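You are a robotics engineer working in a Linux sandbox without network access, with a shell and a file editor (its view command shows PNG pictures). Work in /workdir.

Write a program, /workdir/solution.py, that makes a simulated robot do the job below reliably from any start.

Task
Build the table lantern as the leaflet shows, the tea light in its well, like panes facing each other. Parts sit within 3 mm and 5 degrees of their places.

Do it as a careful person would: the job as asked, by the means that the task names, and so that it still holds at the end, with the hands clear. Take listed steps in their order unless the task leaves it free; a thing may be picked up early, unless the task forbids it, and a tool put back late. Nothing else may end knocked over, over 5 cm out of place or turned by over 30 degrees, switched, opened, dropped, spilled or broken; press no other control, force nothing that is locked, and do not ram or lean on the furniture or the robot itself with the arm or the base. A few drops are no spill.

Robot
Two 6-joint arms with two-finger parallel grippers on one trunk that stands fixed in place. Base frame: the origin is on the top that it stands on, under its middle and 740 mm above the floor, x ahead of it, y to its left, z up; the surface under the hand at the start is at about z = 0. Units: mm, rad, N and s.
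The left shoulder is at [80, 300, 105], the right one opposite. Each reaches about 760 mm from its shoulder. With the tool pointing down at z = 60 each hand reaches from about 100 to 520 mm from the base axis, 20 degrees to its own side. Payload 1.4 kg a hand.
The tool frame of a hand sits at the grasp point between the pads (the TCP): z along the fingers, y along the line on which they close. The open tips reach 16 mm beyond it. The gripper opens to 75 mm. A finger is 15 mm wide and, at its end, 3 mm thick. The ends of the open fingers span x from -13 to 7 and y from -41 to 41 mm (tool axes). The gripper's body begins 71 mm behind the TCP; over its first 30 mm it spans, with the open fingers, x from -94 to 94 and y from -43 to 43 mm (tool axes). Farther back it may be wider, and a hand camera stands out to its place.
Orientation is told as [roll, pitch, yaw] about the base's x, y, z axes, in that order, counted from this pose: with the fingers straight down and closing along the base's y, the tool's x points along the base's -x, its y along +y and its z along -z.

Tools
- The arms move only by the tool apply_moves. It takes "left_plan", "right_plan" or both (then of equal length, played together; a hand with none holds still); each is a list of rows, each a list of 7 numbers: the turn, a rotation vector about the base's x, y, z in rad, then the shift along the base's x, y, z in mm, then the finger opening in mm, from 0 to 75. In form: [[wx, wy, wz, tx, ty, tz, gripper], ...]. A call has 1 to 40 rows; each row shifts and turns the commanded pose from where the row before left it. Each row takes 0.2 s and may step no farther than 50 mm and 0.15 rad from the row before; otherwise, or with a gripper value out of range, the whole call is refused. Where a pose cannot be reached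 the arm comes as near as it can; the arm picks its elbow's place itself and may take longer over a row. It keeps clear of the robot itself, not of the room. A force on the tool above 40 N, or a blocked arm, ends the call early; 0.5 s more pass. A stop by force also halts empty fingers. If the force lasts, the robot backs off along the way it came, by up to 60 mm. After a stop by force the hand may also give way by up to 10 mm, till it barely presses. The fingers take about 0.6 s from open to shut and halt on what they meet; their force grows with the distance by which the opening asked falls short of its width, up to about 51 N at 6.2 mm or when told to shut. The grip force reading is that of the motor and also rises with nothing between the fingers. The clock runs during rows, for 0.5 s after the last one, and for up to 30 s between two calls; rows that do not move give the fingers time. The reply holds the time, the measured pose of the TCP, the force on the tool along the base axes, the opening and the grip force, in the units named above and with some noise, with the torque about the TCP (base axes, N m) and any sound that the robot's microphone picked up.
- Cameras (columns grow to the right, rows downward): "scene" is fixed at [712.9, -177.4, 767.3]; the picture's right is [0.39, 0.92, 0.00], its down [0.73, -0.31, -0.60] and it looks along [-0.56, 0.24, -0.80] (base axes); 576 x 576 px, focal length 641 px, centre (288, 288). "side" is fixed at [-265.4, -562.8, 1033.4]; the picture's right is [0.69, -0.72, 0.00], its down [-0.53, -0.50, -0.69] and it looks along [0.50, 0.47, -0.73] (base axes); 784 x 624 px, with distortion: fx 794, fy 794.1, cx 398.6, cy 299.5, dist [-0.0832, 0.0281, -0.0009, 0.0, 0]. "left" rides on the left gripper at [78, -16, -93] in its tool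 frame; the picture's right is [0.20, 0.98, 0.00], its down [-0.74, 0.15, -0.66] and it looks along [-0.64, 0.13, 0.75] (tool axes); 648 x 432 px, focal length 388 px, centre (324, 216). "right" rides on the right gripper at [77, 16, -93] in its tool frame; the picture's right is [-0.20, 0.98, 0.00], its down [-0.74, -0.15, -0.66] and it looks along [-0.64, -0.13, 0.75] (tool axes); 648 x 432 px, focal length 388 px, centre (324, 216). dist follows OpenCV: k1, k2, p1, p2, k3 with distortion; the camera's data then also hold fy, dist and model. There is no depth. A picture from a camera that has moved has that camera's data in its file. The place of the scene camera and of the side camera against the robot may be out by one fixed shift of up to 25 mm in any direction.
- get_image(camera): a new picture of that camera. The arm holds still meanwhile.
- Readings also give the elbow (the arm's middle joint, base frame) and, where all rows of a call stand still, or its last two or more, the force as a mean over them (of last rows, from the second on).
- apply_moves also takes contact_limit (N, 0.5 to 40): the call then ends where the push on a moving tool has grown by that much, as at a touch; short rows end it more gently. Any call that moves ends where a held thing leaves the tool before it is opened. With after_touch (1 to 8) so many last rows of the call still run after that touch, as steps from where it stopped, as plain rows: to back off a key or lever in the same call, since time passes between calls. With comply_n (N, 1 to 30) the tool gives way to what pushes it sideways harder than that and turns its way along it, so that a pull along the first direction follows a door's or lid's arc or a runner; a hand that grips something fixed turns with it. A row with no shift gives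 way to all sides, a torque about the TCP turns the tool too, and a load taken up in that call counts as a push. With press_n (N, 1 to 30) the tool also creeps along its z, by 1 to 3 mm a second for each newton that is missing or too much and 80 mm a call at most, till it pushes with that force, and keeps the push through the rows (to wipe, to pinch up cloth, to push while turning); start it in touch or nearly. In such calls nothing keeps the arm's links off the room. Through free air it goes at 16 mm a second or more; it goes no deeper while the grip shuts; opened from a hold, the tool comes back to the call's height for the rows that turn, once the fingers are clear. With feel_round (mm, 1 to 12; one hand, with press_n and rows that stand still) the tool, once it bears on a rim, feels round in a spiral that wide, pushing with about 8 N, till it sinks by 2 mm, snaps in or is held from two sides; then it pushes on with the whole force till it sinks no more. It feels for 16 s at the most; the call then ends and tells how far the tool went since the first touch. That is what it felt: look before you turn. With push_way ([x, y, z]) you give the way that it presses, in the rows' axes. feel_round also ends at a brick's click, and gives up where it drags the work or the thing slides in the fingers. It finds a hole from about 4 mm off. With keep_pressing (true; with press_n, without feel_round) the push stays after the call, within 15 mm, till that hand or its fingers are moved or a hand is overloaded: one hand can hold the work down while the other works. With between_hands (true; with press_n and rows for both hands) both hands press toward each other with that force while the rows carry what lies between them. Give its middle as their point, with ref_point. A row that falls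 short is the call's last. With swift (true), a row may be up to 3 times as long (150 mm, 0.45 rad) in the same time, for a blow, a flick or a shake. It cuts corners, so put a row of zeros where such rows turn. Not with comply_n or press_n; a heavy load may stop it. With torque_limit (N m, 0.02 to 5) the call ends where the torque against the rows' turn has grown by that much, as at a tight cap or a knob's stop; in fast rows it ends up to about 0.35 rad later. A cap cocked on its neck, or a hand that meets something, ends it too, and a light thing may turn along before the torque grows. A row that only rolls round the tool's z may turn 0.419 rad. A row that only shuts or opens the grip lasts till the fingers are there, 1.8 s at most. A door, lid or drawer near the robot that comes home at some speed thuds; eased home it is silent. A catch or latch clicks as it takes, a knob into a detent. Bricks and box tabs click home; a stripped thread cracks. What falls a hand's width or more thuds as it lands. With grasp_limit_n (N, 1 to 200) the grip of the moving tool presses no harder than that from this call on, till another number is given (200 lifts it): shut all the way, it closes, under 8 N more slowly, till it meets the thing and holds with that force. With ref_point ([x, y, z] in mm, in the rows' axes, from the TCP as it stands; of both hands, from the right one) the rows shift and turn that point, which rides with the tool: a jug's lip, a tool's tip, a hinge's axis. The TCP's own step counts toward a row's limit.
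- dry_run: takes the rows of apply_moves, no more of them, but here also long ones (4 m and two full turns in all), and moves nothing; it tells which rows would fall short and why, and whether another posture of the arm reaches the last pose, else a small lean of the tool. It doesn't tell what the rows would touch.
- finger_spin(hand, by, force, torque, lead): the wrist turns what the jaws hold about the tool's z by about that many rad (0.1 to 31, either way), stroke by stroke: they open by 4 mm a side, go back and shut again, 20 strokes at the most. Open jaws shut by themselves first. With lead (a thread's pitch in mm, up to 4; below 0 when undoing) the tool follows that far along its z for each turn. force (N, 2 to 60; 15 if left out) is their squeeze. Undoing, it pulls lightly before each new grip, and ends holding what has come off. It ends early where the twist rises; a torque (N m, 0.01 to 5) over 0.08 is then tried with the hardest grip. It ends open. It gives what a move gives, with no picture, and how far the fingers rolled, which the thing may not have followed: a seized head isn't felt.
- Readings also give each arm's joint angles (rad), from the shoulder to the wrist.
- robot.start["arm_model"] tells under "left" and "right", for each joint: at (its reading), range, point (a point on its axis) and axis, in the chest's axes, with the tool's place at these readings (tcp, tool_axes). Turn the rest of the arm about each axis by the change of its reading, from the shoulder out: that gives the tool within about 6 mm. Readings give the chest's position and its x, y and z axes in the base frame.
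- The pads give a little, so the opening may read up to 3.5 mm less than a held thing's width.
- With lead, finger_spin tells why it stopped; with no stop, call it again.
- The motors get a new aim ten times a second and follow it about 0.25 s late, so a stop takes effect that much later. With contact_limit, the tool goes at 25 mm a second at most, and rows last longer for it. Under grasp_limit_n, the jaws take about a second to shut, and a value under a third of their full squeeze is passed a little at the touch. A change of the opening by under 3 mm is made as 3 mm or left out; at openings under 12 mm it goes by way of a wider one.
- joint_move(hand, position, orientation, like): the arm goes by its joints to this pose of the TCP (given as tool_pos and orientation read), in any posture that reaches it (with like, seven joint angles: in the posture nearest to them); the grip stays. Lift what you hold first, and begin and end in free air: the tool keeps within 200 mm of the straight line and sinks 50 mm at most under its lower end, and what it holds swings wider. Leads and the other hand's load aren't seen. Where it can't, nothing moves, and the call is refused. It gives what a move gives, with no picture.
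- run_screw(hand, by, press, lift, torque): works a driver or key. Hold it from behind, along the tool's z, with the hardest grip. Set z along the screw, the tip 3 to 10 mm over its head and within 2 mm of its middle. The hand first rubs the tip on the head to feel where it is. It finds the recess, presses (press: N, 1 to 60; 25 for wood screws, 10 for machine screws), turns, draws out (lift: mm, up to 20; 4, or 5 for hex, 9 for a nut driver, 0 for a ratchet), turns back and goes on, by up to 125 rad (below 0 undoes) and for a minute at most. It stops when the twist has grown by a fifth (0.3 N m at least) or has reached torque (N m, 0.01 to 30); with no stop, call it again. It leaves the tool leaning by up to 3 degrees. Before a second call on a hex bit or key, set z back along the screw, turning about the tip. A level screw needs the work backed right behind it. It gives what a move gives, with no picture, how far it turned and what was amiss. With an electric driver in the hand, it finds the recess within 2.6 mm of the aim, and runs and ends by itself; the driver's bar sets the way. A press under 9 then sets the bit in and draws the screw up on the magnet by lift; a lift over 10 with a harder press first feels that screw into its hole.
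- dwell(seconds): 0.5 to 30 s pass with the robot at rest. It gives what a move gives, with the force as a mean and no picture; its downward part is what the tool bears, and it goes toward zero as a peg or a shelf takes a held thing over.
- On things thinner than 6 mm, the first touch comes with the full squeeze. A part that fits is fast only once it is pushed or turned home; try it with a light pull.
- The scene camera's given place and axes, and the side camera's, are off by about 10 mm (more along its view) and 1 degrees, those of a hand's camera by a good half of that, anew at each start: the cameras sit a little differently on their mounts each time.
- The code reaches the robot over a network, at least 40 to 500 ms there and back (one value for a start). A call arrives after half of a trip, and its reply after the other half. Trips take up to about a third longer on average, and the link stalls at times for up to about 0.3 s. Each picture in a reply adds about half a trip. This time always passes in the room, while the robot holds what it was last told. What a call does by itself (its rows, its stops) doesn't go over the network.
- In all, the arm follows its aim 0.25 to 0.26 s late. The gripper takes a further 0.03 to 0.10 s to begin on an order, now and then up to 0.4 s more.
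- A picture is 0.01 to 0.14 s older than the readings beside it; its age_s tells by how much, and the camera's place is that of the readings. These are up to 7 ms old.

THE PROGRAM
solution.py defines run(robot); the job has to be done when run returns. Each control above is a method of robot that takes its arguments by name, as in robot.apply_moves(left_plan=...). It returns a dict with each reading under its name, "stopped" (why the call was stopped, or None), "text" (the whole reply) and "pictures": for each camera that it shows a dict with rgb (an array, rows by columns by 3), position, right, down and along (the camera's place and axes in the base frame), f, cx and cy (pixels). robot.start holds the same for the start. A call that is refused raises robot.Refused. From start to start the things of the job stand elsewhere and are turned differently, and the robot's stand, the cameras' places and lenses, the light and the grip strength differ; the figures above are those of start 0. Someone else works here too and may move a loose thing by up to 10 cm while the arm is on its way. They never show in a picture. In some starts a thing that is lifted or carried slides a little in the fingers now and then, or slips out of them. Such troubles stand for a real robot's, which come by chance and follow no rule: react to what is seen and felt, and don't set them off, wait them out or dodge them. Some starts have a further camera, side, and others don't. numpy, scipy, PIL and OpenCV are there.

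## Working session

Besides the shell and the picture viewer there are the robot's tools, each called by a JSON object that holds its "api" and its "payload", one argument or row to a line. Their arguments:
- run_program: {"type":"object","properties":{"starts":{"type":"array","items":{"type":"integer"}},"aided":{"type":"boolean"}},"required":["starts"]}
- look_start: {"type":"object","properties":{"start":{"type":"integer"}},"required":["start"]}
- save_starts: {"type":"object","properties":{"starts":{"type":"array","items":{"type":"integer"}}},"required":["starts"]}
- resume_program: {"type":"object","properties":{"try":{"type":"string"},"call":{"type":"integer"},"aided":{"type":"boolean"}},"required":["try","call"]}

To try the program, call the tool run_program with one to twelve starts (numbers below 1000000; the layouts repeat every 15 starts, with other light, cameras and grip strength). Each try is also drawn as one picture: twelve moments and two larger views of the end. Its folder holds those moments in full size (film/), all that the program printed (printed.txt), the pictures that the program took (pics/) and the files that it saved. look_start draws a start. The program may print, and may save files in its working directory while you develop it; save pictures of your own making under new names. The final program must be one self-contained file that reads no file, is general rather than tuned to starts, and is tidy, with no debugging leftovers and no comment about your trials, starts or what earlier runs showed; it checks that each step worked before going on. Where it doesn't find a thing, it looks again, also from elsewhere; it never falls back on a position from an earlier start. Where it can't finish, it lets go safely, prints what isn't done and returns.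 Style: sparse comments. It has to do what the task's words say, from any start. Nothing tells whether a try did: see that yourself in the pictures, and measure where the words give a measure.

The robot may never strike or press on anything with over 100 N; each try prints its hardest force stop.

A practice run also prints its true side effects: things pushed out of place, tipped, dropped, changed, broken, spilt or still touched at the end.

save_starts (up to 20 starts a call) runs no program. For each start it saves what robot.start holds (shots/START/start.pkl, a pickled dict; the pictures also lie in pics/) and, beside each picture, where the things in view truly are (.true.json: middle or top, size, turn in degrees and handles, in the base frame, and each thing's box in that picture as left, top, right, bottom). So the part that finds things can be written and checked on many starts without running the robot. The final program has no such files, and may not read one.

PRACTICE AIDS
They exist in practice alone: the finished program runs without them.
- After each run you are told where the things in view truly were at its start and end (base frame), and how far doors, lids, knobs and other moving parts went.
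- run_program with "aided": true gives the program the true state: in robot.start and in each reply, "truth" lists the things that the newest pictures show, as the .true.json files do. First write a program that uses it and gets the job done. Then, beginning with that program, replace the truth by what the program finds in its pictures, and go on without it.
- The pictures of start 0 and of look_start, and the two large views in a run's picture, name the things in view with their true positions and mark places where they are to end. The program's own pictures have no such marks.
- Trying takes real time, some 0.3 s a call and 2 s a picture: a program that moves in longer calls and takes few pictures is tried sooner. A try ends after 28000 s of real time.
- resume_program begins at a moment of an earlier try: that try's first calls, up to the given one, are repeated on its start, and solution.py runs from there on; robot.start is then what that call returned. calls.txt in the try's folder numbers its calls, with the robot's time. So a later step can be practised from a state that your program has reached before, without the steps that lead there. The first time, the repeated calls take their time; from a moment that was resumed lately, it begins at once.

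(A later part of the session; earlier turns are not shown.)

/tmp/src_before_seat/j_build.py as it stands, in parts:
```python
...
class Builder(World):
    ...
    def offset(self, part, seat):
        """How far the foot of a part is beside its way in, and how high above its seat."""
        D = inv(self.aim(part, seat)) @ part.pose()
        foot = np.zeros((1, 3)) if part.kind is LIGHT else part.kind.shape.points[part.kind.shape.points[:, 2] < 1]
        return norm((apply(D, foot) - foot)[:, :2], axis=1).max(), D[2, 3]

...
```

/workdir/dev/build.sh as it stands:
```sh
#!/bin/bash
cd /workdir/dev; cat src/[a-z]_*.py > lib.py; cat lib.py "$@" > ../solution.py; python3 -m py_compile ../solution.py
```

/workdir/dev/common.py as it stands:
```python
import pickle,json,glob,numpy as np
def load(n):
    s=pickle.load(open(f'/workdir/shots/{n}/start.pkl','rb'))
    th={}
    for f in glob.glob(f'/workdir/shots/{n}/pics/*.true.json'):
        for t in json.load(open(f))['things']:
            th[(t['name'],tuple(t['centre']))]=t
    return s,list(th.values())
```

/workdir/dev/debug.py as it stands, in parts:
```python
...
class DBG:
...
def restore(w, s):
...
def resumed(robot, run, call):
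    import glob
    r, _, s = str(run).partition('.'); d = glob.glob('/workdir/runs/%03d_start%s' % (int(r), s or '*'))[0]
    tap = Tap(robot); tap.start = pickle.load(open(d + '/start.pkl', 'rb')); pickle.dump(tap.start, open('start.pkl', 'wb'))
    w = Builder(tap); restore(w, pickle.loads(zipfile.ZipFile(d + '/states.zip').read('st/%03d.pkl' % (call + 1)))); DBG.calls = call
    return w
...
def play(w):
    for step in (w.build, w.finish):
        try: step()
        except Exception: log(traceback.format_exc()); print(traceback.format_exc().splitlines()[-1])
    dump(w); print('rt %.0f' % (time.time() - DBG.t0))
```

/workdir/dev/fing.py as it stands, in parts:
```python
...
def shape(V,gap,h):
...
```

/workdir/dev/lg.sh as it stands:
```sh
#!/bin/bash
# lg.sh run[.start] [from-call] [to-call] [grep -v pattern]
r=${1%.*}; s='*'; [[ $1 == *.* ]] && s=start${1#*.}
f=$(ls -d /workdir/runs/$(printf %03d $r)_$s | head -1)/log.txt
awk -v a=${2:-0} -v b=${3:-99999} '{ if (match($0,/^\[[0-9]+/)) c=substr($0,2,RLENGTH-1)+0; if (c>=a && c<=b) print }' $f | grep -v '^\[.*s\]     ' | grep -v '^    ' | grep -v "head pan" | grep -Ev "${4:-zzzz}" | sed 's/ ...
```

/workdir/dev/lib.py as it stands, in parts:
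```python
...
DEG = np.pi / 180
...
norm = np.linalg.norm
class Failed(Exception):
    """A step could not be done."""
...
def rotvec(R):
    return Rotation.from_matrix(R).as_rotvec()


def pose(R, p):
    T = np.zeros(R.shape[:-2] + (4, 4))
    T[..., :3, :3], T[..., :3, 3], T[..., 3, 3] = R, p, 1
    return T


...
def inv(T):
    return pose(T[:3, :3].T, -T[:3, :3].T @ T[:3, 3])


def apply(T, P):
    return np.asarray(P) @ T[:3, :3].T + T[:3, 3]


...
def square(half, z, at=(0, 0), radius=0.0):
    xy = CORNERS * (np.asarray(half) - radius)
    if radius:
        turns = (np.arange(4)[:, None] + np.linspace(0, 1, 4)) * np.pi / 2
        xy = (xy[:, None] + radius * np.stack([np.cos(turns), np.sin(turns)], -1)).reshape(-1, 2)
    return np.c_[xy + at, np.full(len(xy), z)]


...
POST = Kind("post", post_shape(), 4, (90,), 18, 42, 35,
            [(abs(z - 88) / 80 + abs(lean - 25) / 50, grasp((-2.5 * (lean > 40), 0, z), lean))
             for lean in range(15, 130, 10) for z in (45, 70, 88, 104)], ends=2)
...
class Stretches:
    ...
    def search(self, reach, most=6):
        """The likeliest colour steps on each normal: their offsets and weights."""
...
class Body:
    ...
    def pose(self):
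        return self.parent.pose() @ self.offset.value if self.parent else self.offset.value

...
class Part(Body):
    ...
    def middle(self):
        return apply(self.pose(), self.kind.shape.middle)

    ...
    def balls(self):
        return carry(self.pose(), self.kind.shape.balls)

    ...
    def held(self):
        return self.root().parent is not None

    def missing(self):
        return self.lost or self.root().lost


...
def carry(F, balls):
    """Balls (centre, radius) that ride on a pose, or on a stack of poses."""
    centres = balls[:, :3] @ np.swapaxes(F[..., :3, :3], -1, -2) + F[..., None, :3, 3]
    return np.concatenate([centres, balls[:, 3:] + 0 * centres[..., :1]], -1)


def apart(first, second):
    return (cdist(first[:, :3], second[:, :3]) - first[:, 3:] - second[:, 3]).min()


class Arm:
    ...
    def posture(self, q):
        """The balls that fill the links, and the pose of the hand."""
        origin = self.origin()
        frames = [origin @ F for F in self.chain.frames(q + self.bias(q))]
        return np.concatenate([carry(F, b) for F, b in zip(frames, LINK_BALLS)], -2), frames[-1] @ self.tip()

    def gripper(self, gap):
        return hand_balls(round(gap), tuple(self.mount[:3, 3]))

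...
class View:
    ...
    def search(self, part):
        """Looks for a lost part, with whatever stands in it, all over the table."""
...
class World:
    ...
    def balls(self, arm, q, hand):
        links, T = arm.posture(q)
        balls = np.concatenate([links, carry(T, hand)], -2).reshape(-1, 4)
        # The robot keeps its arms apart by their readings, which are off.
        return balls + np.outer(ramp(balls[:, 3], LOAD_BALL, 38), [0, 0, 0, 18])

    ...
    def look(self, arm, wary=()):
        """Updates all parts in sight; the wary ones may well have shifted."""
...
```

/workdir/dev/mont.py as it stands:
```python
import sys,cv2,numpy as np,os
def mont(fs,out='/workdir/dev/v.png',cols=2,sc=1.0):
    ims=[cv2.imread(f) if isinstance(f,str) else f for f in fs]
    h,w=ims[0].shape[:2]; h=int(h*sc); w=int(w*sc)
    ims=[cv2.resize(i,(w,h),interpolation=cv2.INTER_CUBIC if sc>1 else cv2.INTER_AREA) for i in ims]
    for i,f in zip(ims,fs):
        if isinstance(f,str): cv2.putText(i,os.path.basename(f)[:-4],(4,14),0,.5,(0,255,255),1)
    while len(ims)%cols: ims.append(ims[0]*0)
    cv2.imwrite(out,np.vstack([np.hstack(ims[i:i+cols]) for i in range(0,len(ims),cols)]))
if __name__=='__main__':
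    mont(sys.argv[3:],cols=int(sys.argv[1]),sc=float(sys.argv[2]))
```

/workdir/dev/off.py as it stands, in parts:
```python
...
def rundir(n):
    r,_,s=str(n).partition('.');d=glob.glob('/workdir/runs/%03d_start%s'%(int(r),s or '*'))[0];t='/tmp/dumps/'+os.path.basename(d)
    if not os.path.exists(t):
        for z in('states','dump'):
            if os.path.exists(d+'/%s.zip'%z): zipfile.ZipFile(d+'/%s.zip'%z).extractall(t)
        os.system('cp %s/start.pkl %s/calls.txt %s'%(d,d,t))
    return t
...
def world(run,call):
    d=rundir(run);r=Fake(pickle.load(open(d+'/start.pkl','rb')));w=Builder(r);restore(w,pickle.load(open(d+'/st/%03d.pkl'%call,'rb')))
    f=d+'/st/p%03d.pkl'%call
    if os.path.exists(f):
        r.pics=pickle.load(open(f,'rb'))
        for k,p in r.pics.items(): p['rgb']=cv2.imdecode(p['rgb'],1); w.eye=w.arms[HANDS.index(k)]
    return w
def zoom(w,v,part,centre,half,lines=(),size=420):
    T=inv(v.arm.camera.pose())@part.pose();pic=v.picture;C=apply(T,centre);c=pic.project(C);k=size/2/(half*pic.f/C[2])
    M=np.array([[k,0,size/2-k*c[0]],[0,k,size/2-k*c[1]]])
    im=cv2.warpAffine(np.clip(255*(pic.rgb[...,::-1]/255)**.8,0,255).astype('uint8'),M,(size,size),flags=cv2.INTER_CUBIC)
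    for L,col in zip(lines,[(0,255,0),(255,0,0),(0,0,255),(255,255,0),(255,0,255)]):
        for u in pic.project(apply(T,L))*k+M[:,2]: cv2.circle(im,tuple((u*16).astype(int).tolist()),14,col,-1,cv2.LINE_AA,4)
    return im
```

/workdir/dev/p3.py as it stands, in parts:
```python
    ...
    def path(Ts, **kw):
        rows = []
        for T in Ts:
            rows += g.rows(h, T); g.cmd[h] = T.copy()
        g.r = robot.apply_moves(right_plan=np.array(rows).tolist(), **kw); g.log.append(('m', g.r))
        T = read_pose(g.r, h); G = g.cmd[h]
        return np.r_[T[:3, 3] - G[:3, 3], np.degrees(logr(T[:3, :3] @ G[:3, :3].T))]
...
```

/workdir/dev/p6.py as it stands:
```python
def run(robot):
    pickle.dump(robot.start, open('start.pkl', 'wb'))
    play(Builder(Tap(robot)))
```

View /workdir/dev/v.png

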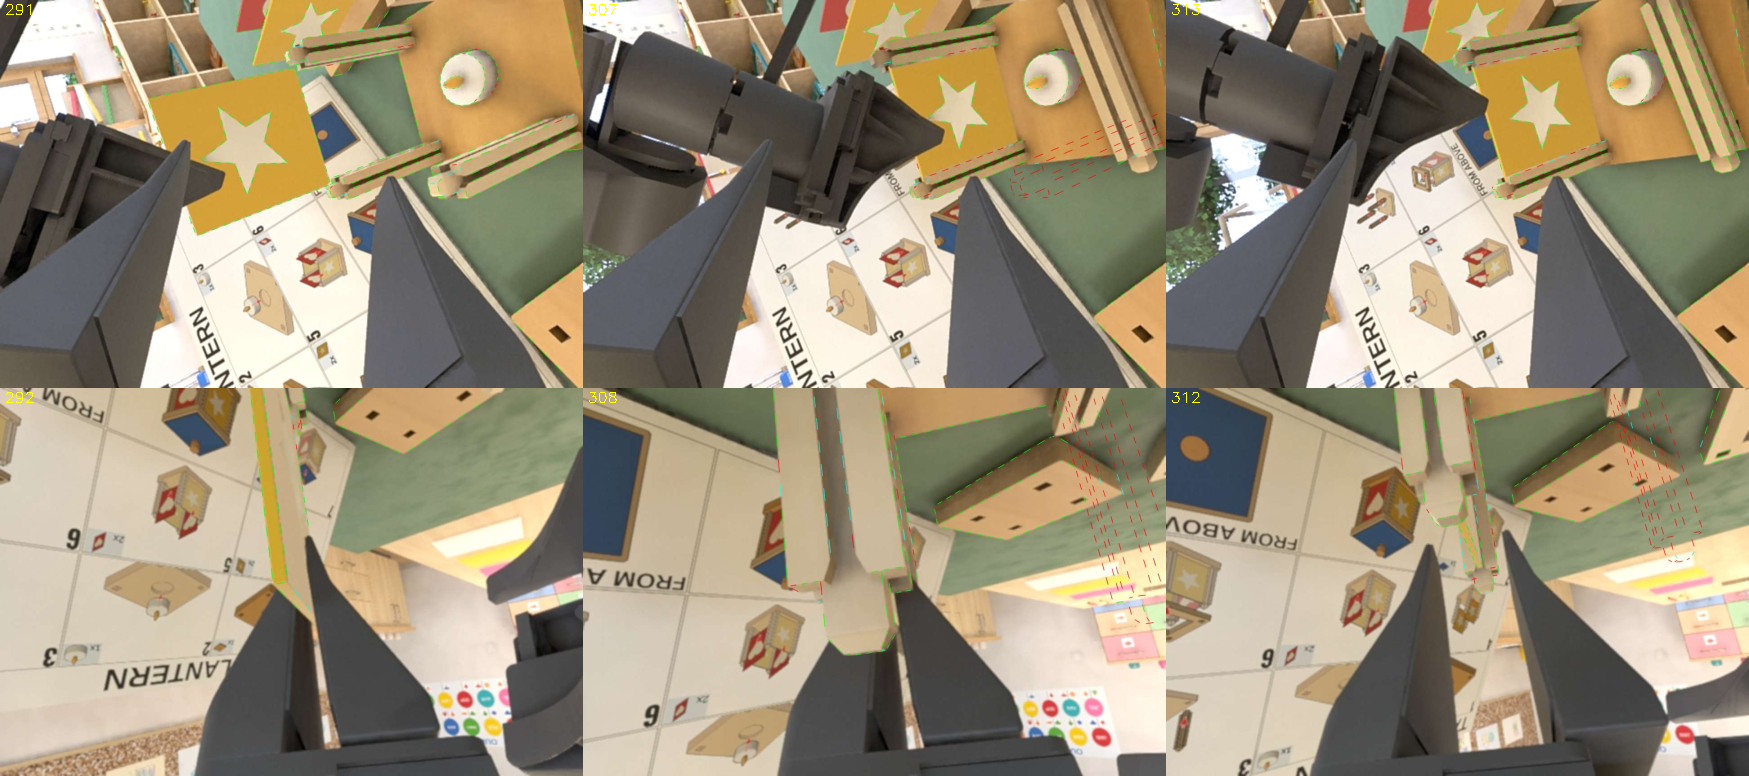

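```bash
cd /workdir/dev && cat > /tmp/c.py <<'EOF'
exec(open('/workdir/dev/off.py').read())
w0=world('38.75',292); w1=world('38.75',307)
for a0,a1 in zip(w0.arms,w1.arms):
  for t in (0,.5,.75,1):
    q=a0.q+(a1.q-a0.q)*t; links,T=a0.posture(q); hand=carry(T,a0.gripper(a0.gap))
    print(a0.side,t,[(p.offset.value[:2,3].round(),round(apart(hand,p.balls())),round(apart(links,p.balls()))) for p in w0.parts if p.kind is POST])
w=world('38.75',317)
for p in w.parts:
    if p.kind is POST: print(apply(inv(w.base.pose())@p.pose(),[[0,0,0],[0,0,132]]).round())
EOF
python3 /tmp/c.py | sed 's/array//g'; sed -n 290,308p ../runs/038_start75/calls.txt | tr '\n' ';'; ls ../runs/038_start75/film; cat ../runs/038_start75/printed.txt | head
```

```text
left 0 [(([-52.,  52.]), 92, 236), (([-52., -52.]), 153, 288), (([ 52., -52.]), 122, 239), (([52., 52.]), 45, 177)]
left 0.5 [(([-52.,  52.]), 92, 236), (([-52., -52.]), 153, 288), (([ 52., -52.]), 122, 239), (([52., 52.]), 45, 177)]
left 0.75 [(([-52.,  52.]), 92, 236), (([-52., -52.]), 153, 288), (([ 52., -52.]), 122, 239), (([52., 52.]), 45, 177)]
left 1 [(([-52.,  52.]), 92, 236), (([-52., -52.]), 153, 288), (([ 52., -52.]), 122, 239), (([52., 52.]), 45, 177)]
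right 0 [(([-52.,  52.]), 134, 223), (([-52., -52.]), 95, 203), (([ 52., -52.]), 80, 223), (([52., 52.]), 125, 242)]
right 0.5 [(([-52.,  52.]), 98, 172), (([-52., -52.]), 59, 145), (([ 52., -52.]), 27, 167), (([52., 52.]), 100, 192)]
right 0.75 [(([-52.,  52.]), 83, 145), (([-52., -52.]), 40, 115), (([ 52., -52.]), 14, 141), (([52., 52.]), 94, 169)]
right 1 [(([-52.,  52.]), 57, 118), (([-52., -52.]), 21, 84), (([ 52., -52.]), 15, 119), (([52., 52.]), 82, 148)]
[[-52.  52.   9.]
 [-52.  52. 141.]]
[[-52. -52.   9.]
 [-52. -52. 141.]]
[[ 52. -52.   9.]
 [ 52. -52. 141.]]
[[-54.  32.  29.]
 [ 77.  52.  30.]]
290 443.5 s apply_moves;291 443.8 s get_image;292 444.4 s get_image;293 445.8 s apply_moves;294 447.0 s apply_moves;295 448.1 s apply_moves;296 449.2 s apply_moves;297 450.9 s apply_moves;298 452.8 s apply_moves;299 454.5 s apply_moves;300 456.4 s apply_moves;301 457.7 s apply_moves;302 458.8 s apply_moves;303 459.9 s apply_moves;304 460.9 s apply_moves;305 461.8 s apply_moves;306 462.7 s apply_moves;307 462.9 s get_image;308 463.5 s get_image;00_0s.png
01_44s.png
02_80s.png
03_123s.png
04_157s.png
05_224s.png
06_278s.png
07_389s.png
08_483s.png
09_672s.png
10_788s.png
11_917s.png
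The lantern is built.
rt 1339
```

```bash
cd /workdir/dev && W=175 N=64 ./lg.sh 38.83 76 128 'travel|fingers' | sed 's/lead \[[^]]*\]//; s/gap.*//'
```

```text
[76 115s] glide left z 133.0 err [-0.7 -0.2 -2.5] [-0.1 0.1 -0.1]  F [-0.6, 1.1, -2.1] 
[77 115s] look left base 0.91/6; post h 0.92/12; post 0.78/76; post 0.65/52; post 0.82/59 
[77 115s] hold: pad [-1 0.1 87.4] up in tool [-36.4 0.4]
[80 126s] look left post 0.79/76; post 0.73/11 
[82 128s] look left base 0.98/7; post 0.80/77; star p 0.88/34 
[85 134s] look right post h 0.81/16; pane h 0.93/42; base 0.92/51; post 0.82/48; tea li 0.77/12; post 0.72/7; post 0.74/22; post 0.61/25; heart 0.78/19; star p 0.68/15; heart 
[86 134s] look left base 0.98/7; post 0.81/76; star p 0.89/34 
[87 136s] glide left z 116.2 err [0.3 -0.3 0.6] [0.1 0.1 -0.1]  F [2.0, -4.4, 2.1] 
[88 136s] look right post h 0.83/16; pane h 0.93/41; base 0.90/50; post 0.81/46; tea li 0.79/12; post 0.70/16; post 0.55/9; heart 0.78/19; star p 0.67/15; heart 0.83/35; star 
[89 136s] look left base 0.98/19; post 0.78/74; star p 0.92/40 
[89 136s] hold: pad [-1.5 0.1 87.4] up in tool [-35.9 0.3]
[90 138s] glide left z 116.4 err [-0.8 -1.1 0.7] [-0.1 -0.2 -0.2]  F [-3.3, 3.9, -2.4] 
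[91 139s] glide left z 115.0 err [-0.2 -0.5 -0.6] [0.2 0.1 0 ]  F [-3.8, 5.1, -1.9] 
[92 139s] look right post h 0.83/16; pane h 0.93/41; base 0.90/48; post 0.82/46; tea li 0.78/12; post 0.70/16; heart 0.78/19; star p 0.67/15; heart 0.82/34; star p 0.73/47; !p
[93 139s] look left base 0.98/25; pane h 0.91/7; post 0.82/76; star p 0.89/42 
[93 139s] hold: pad [-0.8 0.1 87.5] up in tool [-36.7 0.4]
[94 140s] glide left z 112.2 err [0.5 -1.1 -3.4] [0.1 0.5 0.1]  F [1.4, -2.8, 0.6] 
[95 141s] glide left z 116.5 err [1.7 -0 0.9] [-0.1 -0.1 0.2]  F [3.2, -5.3, 1.5] 
[96 142s] glide left z 116.4 err [0.9 0 0.8] [-0.2 -0.2 -0 ]  F [0.0, -1.1, -1.1] 
[97 143s] glide left z 115.8 err [0.2 -0.9 0.2] [-0.3 -0.2 -0 ]  F [-0.5, 1.2, -0.3] 
[98 143s] glide left z 116.0 err [-0.8 -0.9 0.4] [-0.1 -0 -0.2]  F [-1.6, 2.7, -0.8] 
[99 144s] glide left z 113.1 err [0.4 -1 2 ] [-0.3 -0.1 0.1]  F [-0.2, -1.1, 2.3] 
[100 145s] glide left z 111.6 err [0.5 -1.1 3.5] [-0.3 -0.2 0.1]  F [2.5, -3.9, 5.2] 
[101 146s] glide left z 111.6 err [1.4 -1.6 5 ] [-0.3 -0.4 -0.3]  F [1.7, -4.6, 6.1] 
[102 147s] glide left z 111.5 err [1.3 -1.7 4.8] [-0.4 -0.4 -0.2]  F [1.0, -2.8, 5.4] 
[103 147s] look right post h 0.83/16; pane h 0.94/41; base 0.89/47; post 0.82/41; tea li 0.79/12; post 0.66/15; heart 0.79/19; star p 0.67/15; heart 0.83/34; star p 0.70/47 
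[104 147s] look left base 0.99/22; pane h 0.93/6; post 0.81/76; star p 0.91/38 
[104 147s] hold: pad [-1.1 0.1 87.4] up in tool [-36.3 0.3]
[105 149s] glide left z 113.3 err [0.2 0.2 -2.3] [-0 -0.1 -0.1]  F [-3.8, 5.4, -2.7] 
[106 149s] look right post h 0.83/16; pane h 0.93/41; base 0.90/48; post 0.80/46; tea li 0.78/12; post 0.73/15; heart 0.78/19; star p 0.67/15; heart 0.83/34; star p 0.73/47; !
[107 149s] look left base 0.98/24; pane h 0.91/7; post 0.80/73; star p 0.89/37 
[107 149s] hold: pad [-1.4 0.1 87.3] up in tool [-35.9 0.2]
[108 150s] glide left z 113.8 err [0.4 -0.3 -1.7] [0.2 -0.1 -0.1]  F [-3.6, 4.0, -2.1] 
[109 151s] glide left z 112.3 err [0.8 -2 3.5] [-0.4 -0 0.2]  F [1.6, -4.0, 2.7] 
[110 152s] glide left z 112.2 err [1 -1.5 4.9] [-0.7 -0.4 0.1]  F [4.1, -6.5, 5.1] 
[111 153s] glide left z 111.7 err [1.1 -1.2 4.4] [-0.6 -0.4 0.2]  F [-1.1, 1.9, 2.0] 
[112 153s] look right post h 0.83/16; pane h 0.94/41; base 0.90/47; post 0.80/45; tea li 0.77/12; post 0.68/16; heart 0.78/19; star p 0.69/15; heart 0.84/34; star p 0.73/47 
[113 153s] look left base 0.99/24; pane h 0.91/7; post 0.80/73; star p 0.88/38 
[113 153s] hold: pad [-1.3 0.1 87.3] up in tool [-36 0.2]
[114 155s] glide left z 112.2 err [0.6 -0.3 -3.3] [0.3 0.2 -0.2]  F [1.5, -2.0, 2.0] 
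[115 155s] look right post h 0.83/16; pane h 0.94/41; base 0.90/48; post 0.80/45; tea li 0.77/12; post 0.74/15; heart 0.79/19; star p 0.67/15; heart 0.84/34; star p 0.73/47; !
[116 155s] look left base 0.98/25; pane h 0.91/7; post 0.81/73; star p 0.88/31 
[116 155s] hold: pad [-1.1 0.1 87.3] up in tool [-35.9 0.2]
[117 156s] glide left z 112.6 err [-0 0.1 -2.9] [0.3 0.2 -0 ]  F [1.0, -0.7, -1.1] 
[118 157s] glide left z 116.6 err [0.5 -0.9 1.1] [-0 0.1 -0 ]  F [-2.0, 2.8, -2.7] 
[119 157s] look right post h 0.83/16; pane h 0.94/41; base 0.91/50; post 0.80/47; tea li 0.79/12; post 0.73/18; heart 0.79/19; star p 0.67/15; heart 0.83/34; star p 0.74/47; !
[120 157s] look left base 0.98/22; post 0.81/73; star p 0.91/40 
[120 157s] hold: pad [-1.1 0.1 87.3] up in tool [-35.8 0.2]
[121 159s] glide left z 113.2 err [0.3 -0.4 2 ] [0.1 -0 -0 ]  F [-1.2, 0.4, -1.3] 
[122 160s] glide left z 112.3 err [0.6 -1.5 4.1] [-0.6 -0.3 -0.1]  F [3.1, -4.5, 2.3] 
[123 161s] glide left z 111.8 err [1.3 -1.1 4.4] [-0.5 -0.5 0.2]  F [1.9, -3.8, 5.1] 
[124 162s] glide left z 111.5 err [0.9 -1.2 4.6] [-0.5 -0.5 -0.3]  F [-3.8, 5.5, -0.6] 
[125 162s] look right post h 0.83/16; pane h 0.94/41; base 0.90/47; post 0.81/45; tea li 0.77/12; post 0.68/16; heart 0.79/19; star p 0.67/15; heart 0.84/34; star p 0.72/47 
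[126 162s] look left base 0.98/24; pane h 0.91/7; post 0.80/72; star p 0.89/38 
[126 162s] hold: pad [-1.2 0.1 87.3] up in tool [-35.8 0.2]
[127 163s] glide left z 110.2 err [0.7 0.2 -5.3] [0.4 0.2 -0.2]  F [-0.9, 0.6, 0.7] 
[128 163s] look right post h 0.84/16; pane h 0.94/41; base 0.90/47; post 0.82/44; tea li 0.77/12; post 0.68/14; heart 0.78/20; star p 0.67/15; heart 0.84/34; star p 0.73/47 
```

```bash
cd /workdir/dev && W=100 N=50 ./lg.sh 38.83 128 190 'travel|fingers|look|hold' | sed 's/lead .*//; s/glide left//' | cut -d' ' -f1,4-10 | tr '\n' ';'; cat > /tmp/z.py <<'EOF'
exec(open('/workdir/dev/off.py').read())
def log(*a): pass
ims=[]
import re
looks=[int(m) for m in re.findall(r'^\[(\d+) \d+s\] look right',open('/workdir/runs/038_start83/log.txt').read(),re.M) if 85<int(m)<191]
print(looks)
for c in (92,103,112,125,looks[-3],looks[-2]):
    w=world('38.83',c); post=[p for p in w.parts if p.held()][0]; w.look(w.eye,[w.base,post]); v=DBG.view
    sq=np.vstack([np.linspace(a,b,8) for a,b in zip(square(6.6,20,(-52,52)),np.roll(square(6.6,20,(-52,52)),1,0))])
    P=apply(inv(w.base.pose())@post.pose(),POST.shape.points)
    print(c,apply(inv(w.base.pose())@post.pose(),[0,0,0]).round(1),(rotvec((inv(w.base.pose())@post.pose())[:3,:3])/DEG).round(1))
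    ims.append(zoom(w,v,w.base,np.array([-52,52,25.]),25,[sq,P]))
cv2.imwrite('/workdir/dev/v.png',np.vstack([np.hstack(ims[:3]),np.hstack(ims[3:])]))
EOF
python3 /tmp/z.py; sed -n 1,60p src/c_parts.py
```

```text
[130 z 111.8 err [0.4 -0.6 -3.8] [0;[131 z 112.2 err [0.1 -0.4 -3.4] [0.4;[134 z 118.6 err [0.1 -0.6 3.1] [-0.4;[135 z 116.1 err [0.2 0.4 0.5] [-0.1;[136 z 111.8 err [-0 -0.5 0.7] [0;[137 z 111.5 err [1.3 -1.4 4.7] [-0.8;[138 z 110.8 err [1.4 -1.3 4.2] [-0.7;[141 z 111.3 err [-2.3 1.1 -4.2] [0.5;[144 z 112.8 err [0.7 -0 -2.7] [0.4;[145 z 113.8 err [1.4 -0.6 -1.6] [-0;[148 z 113.5 err [-0.3 0.1 -2 ];[149 z 113.1 err [0.9 -1.9 4.6] [-0.3;[150 z 112.1 err [0.9 -1.3 4 ];[151 z 110.8 err [0.8 0 3.6] [-0.4;[152 z 109.5 err [0.3 -0 3.5] [-0.2;[153 z 109.5 err [0.5 -0 5 ];[154 z 109.4 err [0.4 -0.1 4.9] [-0.3;[157 z 105.0 err [-1.4 -0.8 -10.4] [0.7;[160 z 109.4 err [-1.3 -0.2 -6.1] [0.5;[161 z 116.3 err [0.8 -0.3 0.8] [-0.2;[164 z 117.3 err [-0.1 0.9 1.8] [-0.2;[165 z 113.8 err [1 -0.2 1.5] [-0.2;[166 z 111.4 err [1.3 -0.6 2.5] [-0.4;[167 z 110.8 err [0.9 -0.8 4.3] [-0.4;[168 z 110.7 err [0.8 -1 4.8] [-0.4;[171 z 112.0 err [1.1 0.9 -3.4] [0.3;[174 z 113.3 err [-0.3 0.6 -2.2] [0.1;[175 z 115.8 err [0.5 -1.1 0.4] [-0.3;[178 z 115.0 err [-0.3 -0.9 -0.4] [-0.1;[179 z 109.9 err [0.1 0.5 -0.1] [0.1;[180 z 104.7 err [-0.3 -0 -0.2] [0.1;[181 z 101.1 err [-0.1 -0.2 1.4] [0.1;[182 z 100.9 err [0 0.2 1.9] [-0.1;[183 z 100.4 err [0.1 0 1.4] [-0.1;[185 [0.9 -0.1] low 0;[188 z 134.9 err [2.1 1.8 -4.7] [0.4;[190 post [-0 -0.1 -0.5 -0 -0.4 0.2];[190 post left pad [0 0 88] lean;[88, 92, 103, 106, 112, 115, 119, 125, 128, 132, 139, 142, 146, 155, 158, 162, 169, 172, 176, 184, 190]
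92 [-51.8  52.4  22.9] [  0.2   0.3 180. ]
103 [-56.4  54.1  20.2] [  2.1  -0.5 179.6]
112 [-54.8  53.7  20. ] [  -1.1    0.9 -179.8]
125 [-55.1  53.8  20. ] [  1.3  -0.6 179.7]
176 [-51.6  53.4  23.7] [  -0.1    0.5 -180. ]
184 [-51.9  52.4   8.7] [  0.5  -0.2 180. ]
# ---------------------------------------------------------------- the kit, in mm

PITCH = 52.0
BASE_TOP = 20.0
WELL_DEPTH = 4.0
POST_LENGTH = 132.0
TENON = 11.0
SHOULDER = BASE_TOP + POST_LENGTH - 2 * TENON
FRAME_HEIGHT = 16.0
PLUG = 8.0


def slab(half, low, high):
    return [square(half, z, radius=4) for z in (low, high)]


def base_shape():
    shape = Shape("wood")
    shape.loft(slab(66, 2.2, BASE_TOP))
    for corner in CORNERS:
        shape.hollow(square(5.25, BASE_TOP, corner * PITCH))
    shape.hollow(circle(19.8, BASE_TOP))
    return shape.done()


def holder_shape(half, height):
    shape = Shape("wood")
    shape.loft(slab(half, 2.1, height))
    return shape.done()


def frame_shape():
    shape = Shape("birch")
    outside = slab(66, 0, FRAME_HEIGHT)
    shape.loft(outside, solid=False)
    for z, up in ((0, -1), (FRAME_HEIGHT, 1)):
        shape.hollow(square(40, z), CREASE, up)
        for corner in CORNERS:
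            shape.hollow(square(5.5, z, corner * PITCH), RIM, up)
    for k in range(4):
        bar = np.vstack([np.roll(outside[0], -4 * k - 1, 0)[:6], np.roll(square(40, 0), -k, 0)[:2]])
        shape.solid(np.vstack([bar, bar + UP * FRAME_HEIGHT]))
    return shape.done()


def post_shape():
    """A square core with pointed ends and four ribs; the grooves between them flare at both ends."""
    shape = Shape("birch")
    low, high, groove = TENON, POST_LENGTH - TENON, 1.82
    shape.loft([square(3, 0), square(5, 3), square(5, POST_LENGTH - 3), square(3, POST_LENGTH)])
    levels = (low, 3.5), (low + 3, groove), (high - 3, groove), (high, 3.5)
    rib = [(x, y, z) for z, side in levels for x in (side, 9) for y in (side, 9)]
    X, Y = np.eye(3)[:2]
    lines = [((9, 9, low), (9, 9, high), X, Y, CREASE),
             ((9, groove, high - 3), (9, groove, low + 3), X, -Y, RIM),
             ((groove, 9, low + 3), (groove, 9, high - 3), Y, -X, RIM),
             ((9, 3.5, low), (9, 9, low), X, -UP, CREASE), ((9, 9, low), (3.5, 9, low), Y, -UP, CREASE),
             ((9, 3.5, high), (9, 9, high), UP, X, CREASE), ((9, 9, high), (3.5, 9, high), UP, Y, CREASE)]
    for k in range(4):
        T = place(yaw=k * np.pi / 2)
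```

View /workdir/dev/v.png

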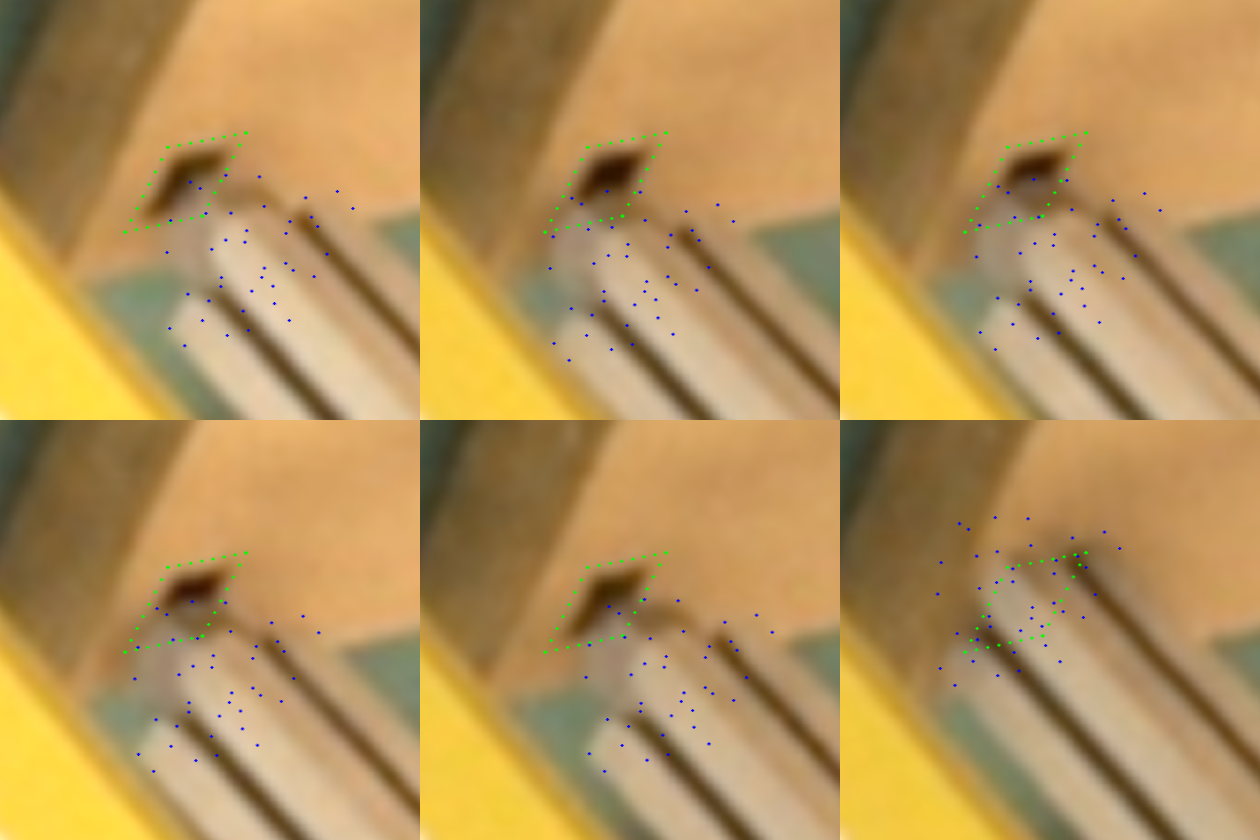

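```bash
cd /workdir/dev && W=175 N=64 ./lg.sh 38.83 94 124 'travel|fingers|look|hold' | sed 's/ F .*//; s/glide left//' ; W=175 N=64 ./lg.sh 38.83 171 183 'travel|fingers|look|hold' | sed 's/ F .*//; s/glide left//'; grep -A16 "travel" ../runs/038_start83/log.txt | tail -2 | cut -c1-260
```

```text
[94 140s]  z 112.2 err [0.5 -1.1 -3.4] [0.1 0.5 0.1] lead [0 -18 12 -7 -7 6]
[95 141s]  z 116.5 err [1.7 -0 0.9] [-0.1 -0.1 0.2] lead [-1 -22 18 -11 -7 7]
[96 142s]  z 116.4 err [0.9 0 0.8] [-0.2 -0.2 -0 ] lead [-3 -18 6 -3 -3 5]
[97 143s]  z 115.8 err [0.2 -0.9 0.2] [-0.3 -0.2 -0 ] lead [-3 9 -9 12 -2 -3]
[98 143s]  z 116.0 err [-0.8 -0.9 0.4] [-0.1 -0 -0.2] lead [-0 9 -9 11 -2 -3]
[99 144s]  z 113.1 err [0.4 -1 2 ] [-0.3 -0.1 0.1] lead [3 5 8 -4 -3 -0]
[100 145s]  z 111.6 err [0.5 -1.1 3.5] [-0.3 -0.2 0.1] lead [2 7 19 -11 -2 6]
[101 146s]  z 111.6 err [1.4 -1.6 5 ] [-0.3 -0.4 -0.3] lead [1 8 24 -14 -1 -1]
[102 147s]  z 111.5 err [1.3 -1.7 4.8] [-0.4 -0.4 -0.2] lead [0 10 23 -13 -1 -7]
[105 149s]  z 113.3 err [0.2 0.2 -2.3] [-0 -0.1 -0.1] lead [2 14 -16 17 1 -11]
[108 150s]  z 113.8 err [0.4 -0.3 -1.7] [0.2 -0.1 -0.1] lead [4 10 -11 13 7 -9]
[109 151s]  z 112.3 err [0.8 -2 3.5] [-0.4 -0 0.2] lead [4 -11 23 -15 5 -3]
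[110 152s]  z 112.2 err [1 -1.5 4.9] [-0.7 -0.4 0.1] lead [2 -7 19 -11 -4 6]
[111 153s]  z 111.7 err [1.1 -1.2 4.4] [-0.6 -0.4 0.2] lead [1 10 18 -2 -4 9]
[114 155s]  z 112.2 err [0.6 -0.3 -3.3] [0.3 0.2 -0.2] lead [1 4 -2 4 -7 4]
[117 156s]  z 112.6 err [-0 0.1 -2.9] [0.3 0.2 -0 ] lead [0 -11 -7 8 3 -4]
[118 157s]  z 116.6 err [0.5 -0.9 1.1] [-0 0.1 -0 ] lead [-0 -16 6 0 -1 -4]
[121 159s]  z 113.2 err [0.3 -0.4 2 ] [0.1 -0 -0 ] lead [-1 -19 16 -13 1 3]
[122 160s]  z 112.3 err [0.6 -1.5 4.1] [-0.6 -0.3 -0.1] lead [-1 -14 16 -8 1 -5]
[123 161s]  z 111.8 err [1.3 -1.1 4.4] [-0.5 -0.5 0.2] lead [1 9 19 -10 -0 -1]
[124 162s]  z 111.5 err [0.9 -1.2 4.6] [-0.5 -0.5 -0.3] lead [-1 17 12 -4 2 -3]
[171 194s]  z 112.0 err [1.1 0.9 -3.4] [0.3 0 -0 ] lead [-5 12 -9 10 3 -8]
[174 196s]  z 113.3 err [-0.3 0.6 -2.2] [0.1 0.4 -0.1] lead [-6 -9 -12 10 -2 -9]
[175 197s]  z 115.8 err [0.5 -1.1 0.4] [-0.3 0.1 0.1] lead [-7 -11 -5 2 -7 -7]
[178 198s]  z 115.0 err [-0.3 -0.9 -0.4] [-0.1 0.2 -0 ] lead [-5 -13 6 1 -11 5]
[179 199s]  z 109.9 err [0.1 0.5 -0.1] [0.1 -0.1 0.1] lead [-2 -13 5 -4 -7 5]
[180 200s]  z 104.7 err [-0.3 -0 -0.2] [0.1 0.1 -0.1] lead [-1 -5 6 -5 2 1]
[181 201s]  z 101.1 err [-0.1 -0.2 1.4] [0.1 0.1 -0.1] lead [-1 -4 15 -13 -5 -5]
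[182 202s]  z 100.9 err [0 0.2 1.9] [-0.1 -0.1 0.1] lead [-1 -3 12 -13 -3 -3]
[183 203s]  z 100.4 err [0.1 0 1.4] [-0.1 -0.1 -0 ] lead [0 9 10 -10 4 3]
[635 729s]     left [[-0.38, 0.37, 0.12, -1.52, -1.53, 3.0], [-0.03, -0.1, -0.12, 0.0, -0.27, -0.06], [0.0, 0.26, 0.44, 1.77, 0.0, 0.0], [0.13, -0.0, 0.0, 0.0, 0.02, 0.03]] [-0.2  -0.57 -0.36 -4.41 -2.45  0.28]
[635 729s]     right [[-0.28, 0.28, 0.21, 2.77, 0.78, 0.2], [-0.01, 0.01, -0.04, -0.03, -0.4, -0.02], [0.0, 0.23, 0.34, 1.37, 0.0, 0.0], [0.13, 0.04, 0.06, 0.03, 0.08, 0.04]] [-0.21 -0.63  0.08  8.3   2.87 -3.76]
```

```bash
cd /workdir/dev && cat > steps.py <<'EOF'
import sys,glob,re,numpy as np
num=lambda s:np.array([float(x) for x in re.findall(r'-?\d+\.?\d*',s)])
rows=[];land=[]
for r in sys.argv[1:]:
  for d in sorted(glob.glob('/workdir/runs/%03d_start*'%int(r))):
    G=[]
    for l in open(d+'/log.txt'):
        if 'CHOOSE' in l: kind=l.split()[3]
        if 'travel' in l: G=[]
        m=re.search(r'glide \w+ z (\S+) err (\[.*?\]) (\[.*?\]) lead (\[.*?\])',l)
        if m: G.append((float(m[1]),num(m[2]),num(m[3]),num(m[4])))
        if 'INSERTED' in l and kind in('post','star','heart'):
            h=num(l.split('INSERTED')[1])[1]; zm=G[-1][0]-h+(11 if kind=='post' else 121)
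            for i,(z,e,t,ld) in enumerate(G):
                foot=e+np.cross(t*np.pi/180,[0,0,-95]); miss=np.hypot(*foot[:2])
                want=z-e[2]-(G[i-1][0] if i else z+16); prev=(G[i-1][0]-G[i-1][1][2]-(G[i-2][0] if i>1 else G[0][0]+16)) if i else -20
                if z>zm-.5 or (i and G[i-1][0]>zm+1): rows.append((want,prev,miss,abs(e[2]),z-zm,(G[i-1][0]-zm) if i else 20))
R=np.array(rows)
def show(n,m): print('%-34s n %3d miss med %.2f p90 %.2f  zerr %.1f'%(n,m.sum(),np.median(R[m,2]),np.percentile(R[m,2],90),np.median(R[m,3])))
w,p=R[:,0],R[:,1];free=R[:,5]>1
show('first from hover',w<-12)
for n,m in(('after long down',p<-12),('after down',(p<-1)&(p>-12)),('after level',abs(p)<=1),('after up',p>1)):
    show('5mm down '+n,(w<-4)&(w>-6)&m&free); show('level '+n,(abs(w)<3)&m&free)
show('up',w>3)
EOF
python3 steps.py 37 38
```

```text
first from hover                   n 182 miss med 1.16 p90 2.26  zerr 1.2
numpy/_core/fromnumeric.py:3860: RuntimeWarning: Mean of empty slice.
  return _methods._mean(a, axis=axis, dtype=dtype,
numpy/_core/_methods.py:144: RuntimeWarning: invalid value encountered in scalar divide
  ret = ret.dtype.type(ret / rcount)
Traceback (most recent call last):
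  File "/workdir/dev/steps.py", line 23, in <module>
    show('5mm down '+n,(w<-4)&(w>-6)&m&free); show('level '+n,(abs(w)<3)&m&free)
    ~~~~^^^^^^^^^^^^^^^^^^^^^^^^^^^^^^^^^^^^
  File "/workdir/dev/steps.py", line 19, in show
    def show(n,m): print('%-34s n %3d miss med %.2f p90 %.2f  zerr %.1f'%(n,m.sum(),np.median(R[m,2]),np.percentile(R[m,2],90),np.median(R[m,3])))
                                                                                                      ~~~~~~~~~~~~~^^^^^^^^^^^
IndexError: index -1 is out of bounds for axis 0 with size 0
```

```bash
cd /workdir/dev && sed -i 's/^def show(n,m): print/def show(n,m): m.any() and print/' steps.py && python3 steps.py 37 38 2>&1 | tail -12
```

```text
first from hover                   n 182 miss med 1.16 p90 2.26  zerr 1.2
level after long down              n 163 miss med 1.10 p90 2.10  zerr 1.0
5mm down after down                n  60 miss med 0.71 p90 1.80  zerr 1.4
level after down                   n  40 miss med 1.18 p90 2.46  zerr 0.7
5mm down after level               n 109 miss med 0.83 p90 1.67  zerr 1.0
level after level                  n 168 miss med 0.98 p90 2.05  zerr 0.7
5mm down after up                  n  68 miss med 0.93 p90 2.08  zerr 1.4
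level after up                     n 174 miss med 1.00 p90 1.91  zerr 1.0
up                                 n  55 miss med 1.19 p90 2.25  zerr 1.8
```

```bash
cd /workdir/dev && cat > p7.py <<'EOF'
def run(robot):
    w = resumed(robot, '38.83', 76); w.survey = lambda: 0
    def no(*a): raise Failed('test')
    w.deliver = no
    play(w)
EOF
./build.sh debug.py p7.py
```

```text
(no output)
```

{"api": "resume_program", "payload": {
  "try": "038_start83",
  "call": 76
}}

```text
start 83: the program ran to its end; ended at 149 s after 22 calls; force stops 0; side effects: none; picture: runs/040_start83/film.png
truly, at the start (base frame, mm): lantern base middle [356.0, -6.0, 10.0], turned -102.0 degrees; grooved post middle [350.0, 223.0, 77.0], turned -98.0 degrees; grooved post middle [341.0, 159.0, 77.0], turned -98.0 degrees; grooved post middle [404.0, 150.0, 77.0], turned -98.0 degrees; grooved post middle [413.0, 214.0, 77.0], turned -98.0 degrees; star pane middle [369.0, -149.0, 64.0], turned -2.0 degrees; heart pane middle [367.0, -194.0, 64.0], turned -2.0 degrees; star pane middle [365.0, -239.0, 64.0], turned -2.0 degrees; heart pane middle [363.0, -283.0, 64.0], turned -2.0 degrees; battery tea light middle [176.0, -10.0, 19.0], turned -68.0 degrees; top frame middle [141.0, 132.0, 8.0], turned -113.0 degrees; lantern roof middle [157.0, -147.0, 28.0], turned -92.0 degrees; pane holder middle [366.0, -216.0, 12.0], turned -92.0 degrees; post holder middle [377.0, 186.0, 11.0], turned -98.0 degrees; leaflet middle [582.0, 29.0, 133.0], turned -83.0 degrees
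truly, at the end (base frame, mm): lantern base middle [356.0, -6.0, 10.0], turned -102.0 degrees; grooved post middle [257.0, 395.0, 9.0], turned 17.0 degrees; grooved post middle [341.0, 159.0, 77.0], turned -98.0 degrees; grooved post middle [404.0, 150.0, 77.0], turned -98.0 degrees; grooved post middle [413.0, 214.0, 77.0], turned -98.0 degrees; star pane middle [369.0, -149.0, 64.0], turned -2.0 degrees; heart pane middle [367.0, -194.0, 64.0], turned -2.0 degrees; star pane middle [365.0, -239.0, 64.0], turned -2.0 degrees; heart pane middle [363.0, -283.0, 64.0], turned -2.0 degrees; battery tea light middle [357.0, -6.0, 34.0], turned -79.0 degrees; top frame middle [141.0, 132.0, 8.0], turned -113.0 degrees; lantern roof middle [157.0, -147.0, 28.0], turned -92.0 degrees; pane holder middle [366.0, -216.0, 12.0], turned -92.0 degrees; post holder middle [377.0, 186.0, 11.0], turned -98.0 degrees
Setback: test.
Setback: test.
Setback: test.
Setback: test.
Setback: test.
Setback: test.
Setback: test.
Setback: test.
Setback: test.
Setback: test.
Setback: test.
Setback: test.
Setback: test.
Setback: test.
<run_path>.Failed: test
Not in place: post, post, post, post, star pane, star pane, heart pane, heart pane, top frame, roof
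rt 131
```

```bash
cd /workdir/dev && rm -rf ../runs/040_*/pics; ./build.sh debug.py p6.py; cat feas.py; grep -h "Setback" ../runs/0{27,33,34,35,36,37,38}_*/printed.txt | cut -c1-90 | sort | uniq -c | sort -rn | head -30; ls ../runs/034_start43 ../runs/035_start61
```

```text
exec(open('/workdir/dev/off.py').read())
def truth_world(n):
    start,truth=load(n);w=Builder(Fake(start));w.floor=-50.
    for a in w.arms:
        x,y,_=a.chain.foot;a.q=a.solve(pose(tool_axes(np.sign(y)*.4,.4),[x+290,1.4*y,240]))
    for t in truth:
        k=TN.get(t['name'])
        for p in w.parts[:6]:
            if p.kind.name==k:
                p.offset.value=place(*t['centre'][:2],0,(t['yaw']+90)*DEG);p.lost=False
    for t in truth:
        if t['name'] in('star pane','heart pane'):
            min(w.parts[10:],key=lambda p:norm(p.middle()-t['centre'])).kind=STAR if 'star' in t['name'] else HEART
    w.find([])
    return w
if __name__=='__main__':
  log=lambda *a:0
  for n in map(int,sys.argv[1:]):
    w=truth_world(n);out=[];t0=time.time()
    def fill(part,seat):
        try:
            arm,grip=w.choose(part,seat);m=w.seat_merits(arm,part,seat,grip).max()
            d=lambda g:'%d,%d/%d'%(apply(g,PAD)[0]*np.sign(g[0,2]),apply(g,PAD)[2],np.arccos(-g[2,2])/DEG+.1)
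            s='%s %s %s'%(part.kind.name[:3],arm.side[0],d(grip))
            _,_,mt=w.plan(arm,part,grip[None],np.zeros(1),seat)
            if mt:
                q,grip=mt;s+=' >> '+d(grip);arm=w.other(arm)
            m=w.seat_merits(arm,part,seat,grip)
            out.append(s+' %.1f'%m.max()+' DROP%d'%SLIDES[m.max((1,2)).argmax()]*bool(m.max((1,2)).argmax()))
        except Failed as e: out.append('**FAIL '+part.kind.name)
        part.parent=w.base;part.offset.value=seat.offset;part.seat=seat
    for p in w.panes: p.votes={}
    w.fill=fill;w.survey=lambda:0;w.park=lambda a:0
    w.build();print(n,'%.0fs'%(time.time()-t0),' | '.join(out),flush=True)
      9 Setback: the right arm can't reach that far.
      5 Setback: something isn't where it was.
      1 Setback: the top frame can't be seated as it is held.
      1 Setback: the right arm stopped: stopped in row 7 (right hand): the held thing left the too
      1 Setback: the heart pane isn't seated.
../runs/034_start43:
ov
st

../runs/035_start61:
ov
stgrep: ../runs/027_*/printed.txt: No such file or directory
grep: ../runs/033_*/printed.txt: No such file or directory
grep: ../runs/034_*/printed.txt: No such file or directory
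grep: ../runs/035_*/printed.txt: No such file or directory
```

```bash
cd /workdir/dev && for d in ../runs/03[678]_*; do grep -E "LOST|isn't where" $d/log.txt | awk -v d=${d##*/} '{ if (match($0,/^\[[0-9]+/)) c=substr($0,2,RLENGTH-1)+0; if (c>24) { s=$0; sub(/.*LOST/,"LOST",s); print d, c, s } }' | cut -c1-110 | head -4; done
```

```text
037_start66 480 [480 783s]   FAILED in fill something isn't where it was
037_start68 181 LOST: post
037_start68 182 LOST: post
037_start72 463 LOST: top frame
037_start72 463 [463 587s]   FAILED in fill something isn't where it was
037_start72 470 LOST: top frame
037_start73 490 LOST: top frame
037_start73 490 [490 722s]   FAILED in fill something isn't where it was
037_start91 26 LOST: top frame
037_start91 355 [355 496s]   FAILED in hand_over something isn't where it was
038_start75 312 LOST: post
038_start82 342 [342 475s]   FAILED in deliver something isn't where it was
```

```bash
cd /workdir/dev && W=200 N=14 ./lg.sh 37.68 168 186 'glide|hold|fingers'; cat > /tmp/m.py <<'EOF'
exec(open('/workdir/dev/off.py').read())
for d in sorted(glob.glob('/workdir/runs/03[678]_start*')):
    run='%d.%s'%(int(d.split('/')[-1][:3]),d.split('start')[-1]);fs=sorted(glob.glob(rundir(run)+'/st/[0-9]*.pkl'))
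    w=world(run,int(os.path.basename(fs[0])[:-4]));last={}
    for f in fs:
        restore(w,pickle.load(open(f,'rb')))
        for k,p in enumerate(w.parts):
            if p.held(): last.pop(k,0)
            elif not p.missing():
                if k in last and norm(last[k][0]-p.middle())>14: print(run,os.path.basename(f),p.kind.name,last[k][0].round(),p.middle().round(),'turn %.0f'%(norm(rotvec(last[k][1].T@p.pose()[:3,:3]))/DEG))
                last[k]=p.middle(),p.pose()[:3,:3]
EOF
python3 /tmp/m.py | awk '{split($2,a,"."); if (a[1]+0>22) print}' | head -30
```

```text
[168 284s] look left base 0.86/48; post h 0.84/13; pane h 0.90/30; post 0.78/64; tea li 0.81/18; post 0.90/70; post 0.84/41; heart 0.78/34; star p 0.72/57 
[176 294s] look right top fr 0.85/48; roof 0.76/7; post h 0.67/12; pane h 0.94/20; base 0.79/25; post 0.74/25; tea li 0.74/11; post 0.78/14; post 0.77/28; star p 0.66/38; heart 0.74/32; !post 0.08/36;
[177 294s] look left base 0.81/56; post h 0.67/13; pane h 0.93/31; post 0.78/61; tea li 0.79/17; post 0.87/7; post 0.82/32; heart 0.79/29; star p 0.72/56; !post 0.09/69 
[177 294s] INSERTED [0.2 -0.2] low 0
[181 301s] look left base 0.79/43; post h 0.63/16; pane h 0.93/27; tea li 0.82/16; post 0.78/21; post 0.79/66; star p 0.68/19; heart 0.69/41; star p 0.75/45; post 0.77/53; !post 0.06/45 LOST: post
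[182 301s] look right top fr 0.86/48; roof 0.76/7; base 0.79/25; post h 0.67/12; pane h 0.94/20; tea li 0.75/11; post 0.77/14; post 0.75/31; star p 0.65/38; heart 0.74/32; post 0.77/41; !post 0.10/36;
[182 301s] DELIVERED post [-0 0 -0.7 0.7 -0.2 -0.1] 
[183 306s] travel left [261 -40 195] q [-1.06 0.09 1.28 1.21 -0.29 -0.86] lead [7 -10 5 -6 -0 3] rt 2.6 dt 5.2
[184 308s] travel right [246 -214 195] q [0.03 -0.45 1.7 1.6 -0.72 -1.17] lead [-5 -8 -3 1 -8 -8] rt 1.5 dt 2.1
[185 312s] travel right [351 -420 239] q [-0.42 0.04 1.07 1.58 -0.02 -0.02] lead [-1 2 -1 1 11 7] rt 3.0 dt 4.3
[186 318s] travel left [394 109 202] q [-0.64 0.11 1.25 1.43 -0.07 1.65] lead [5 -1 6 3 4 8] rt 4.3 dt 5.7
37.66 484.pkl roof [ 194. -205.   27.] [ 187. -262.   28.] turn 1
37.68 191.pkl post [414.  36.  73.] [320. 125.  36.] turn 89
37.72 477.pkl top frame [188. 223.   8.] [215. 310.   8.] turn 88
37.73 499.pkl top frame [228. 211.   7.] [239. 301.   8.] turn 1
38.75 317.pkl post [333.  49.  73.] [320.  10.  28.] turn 174
```

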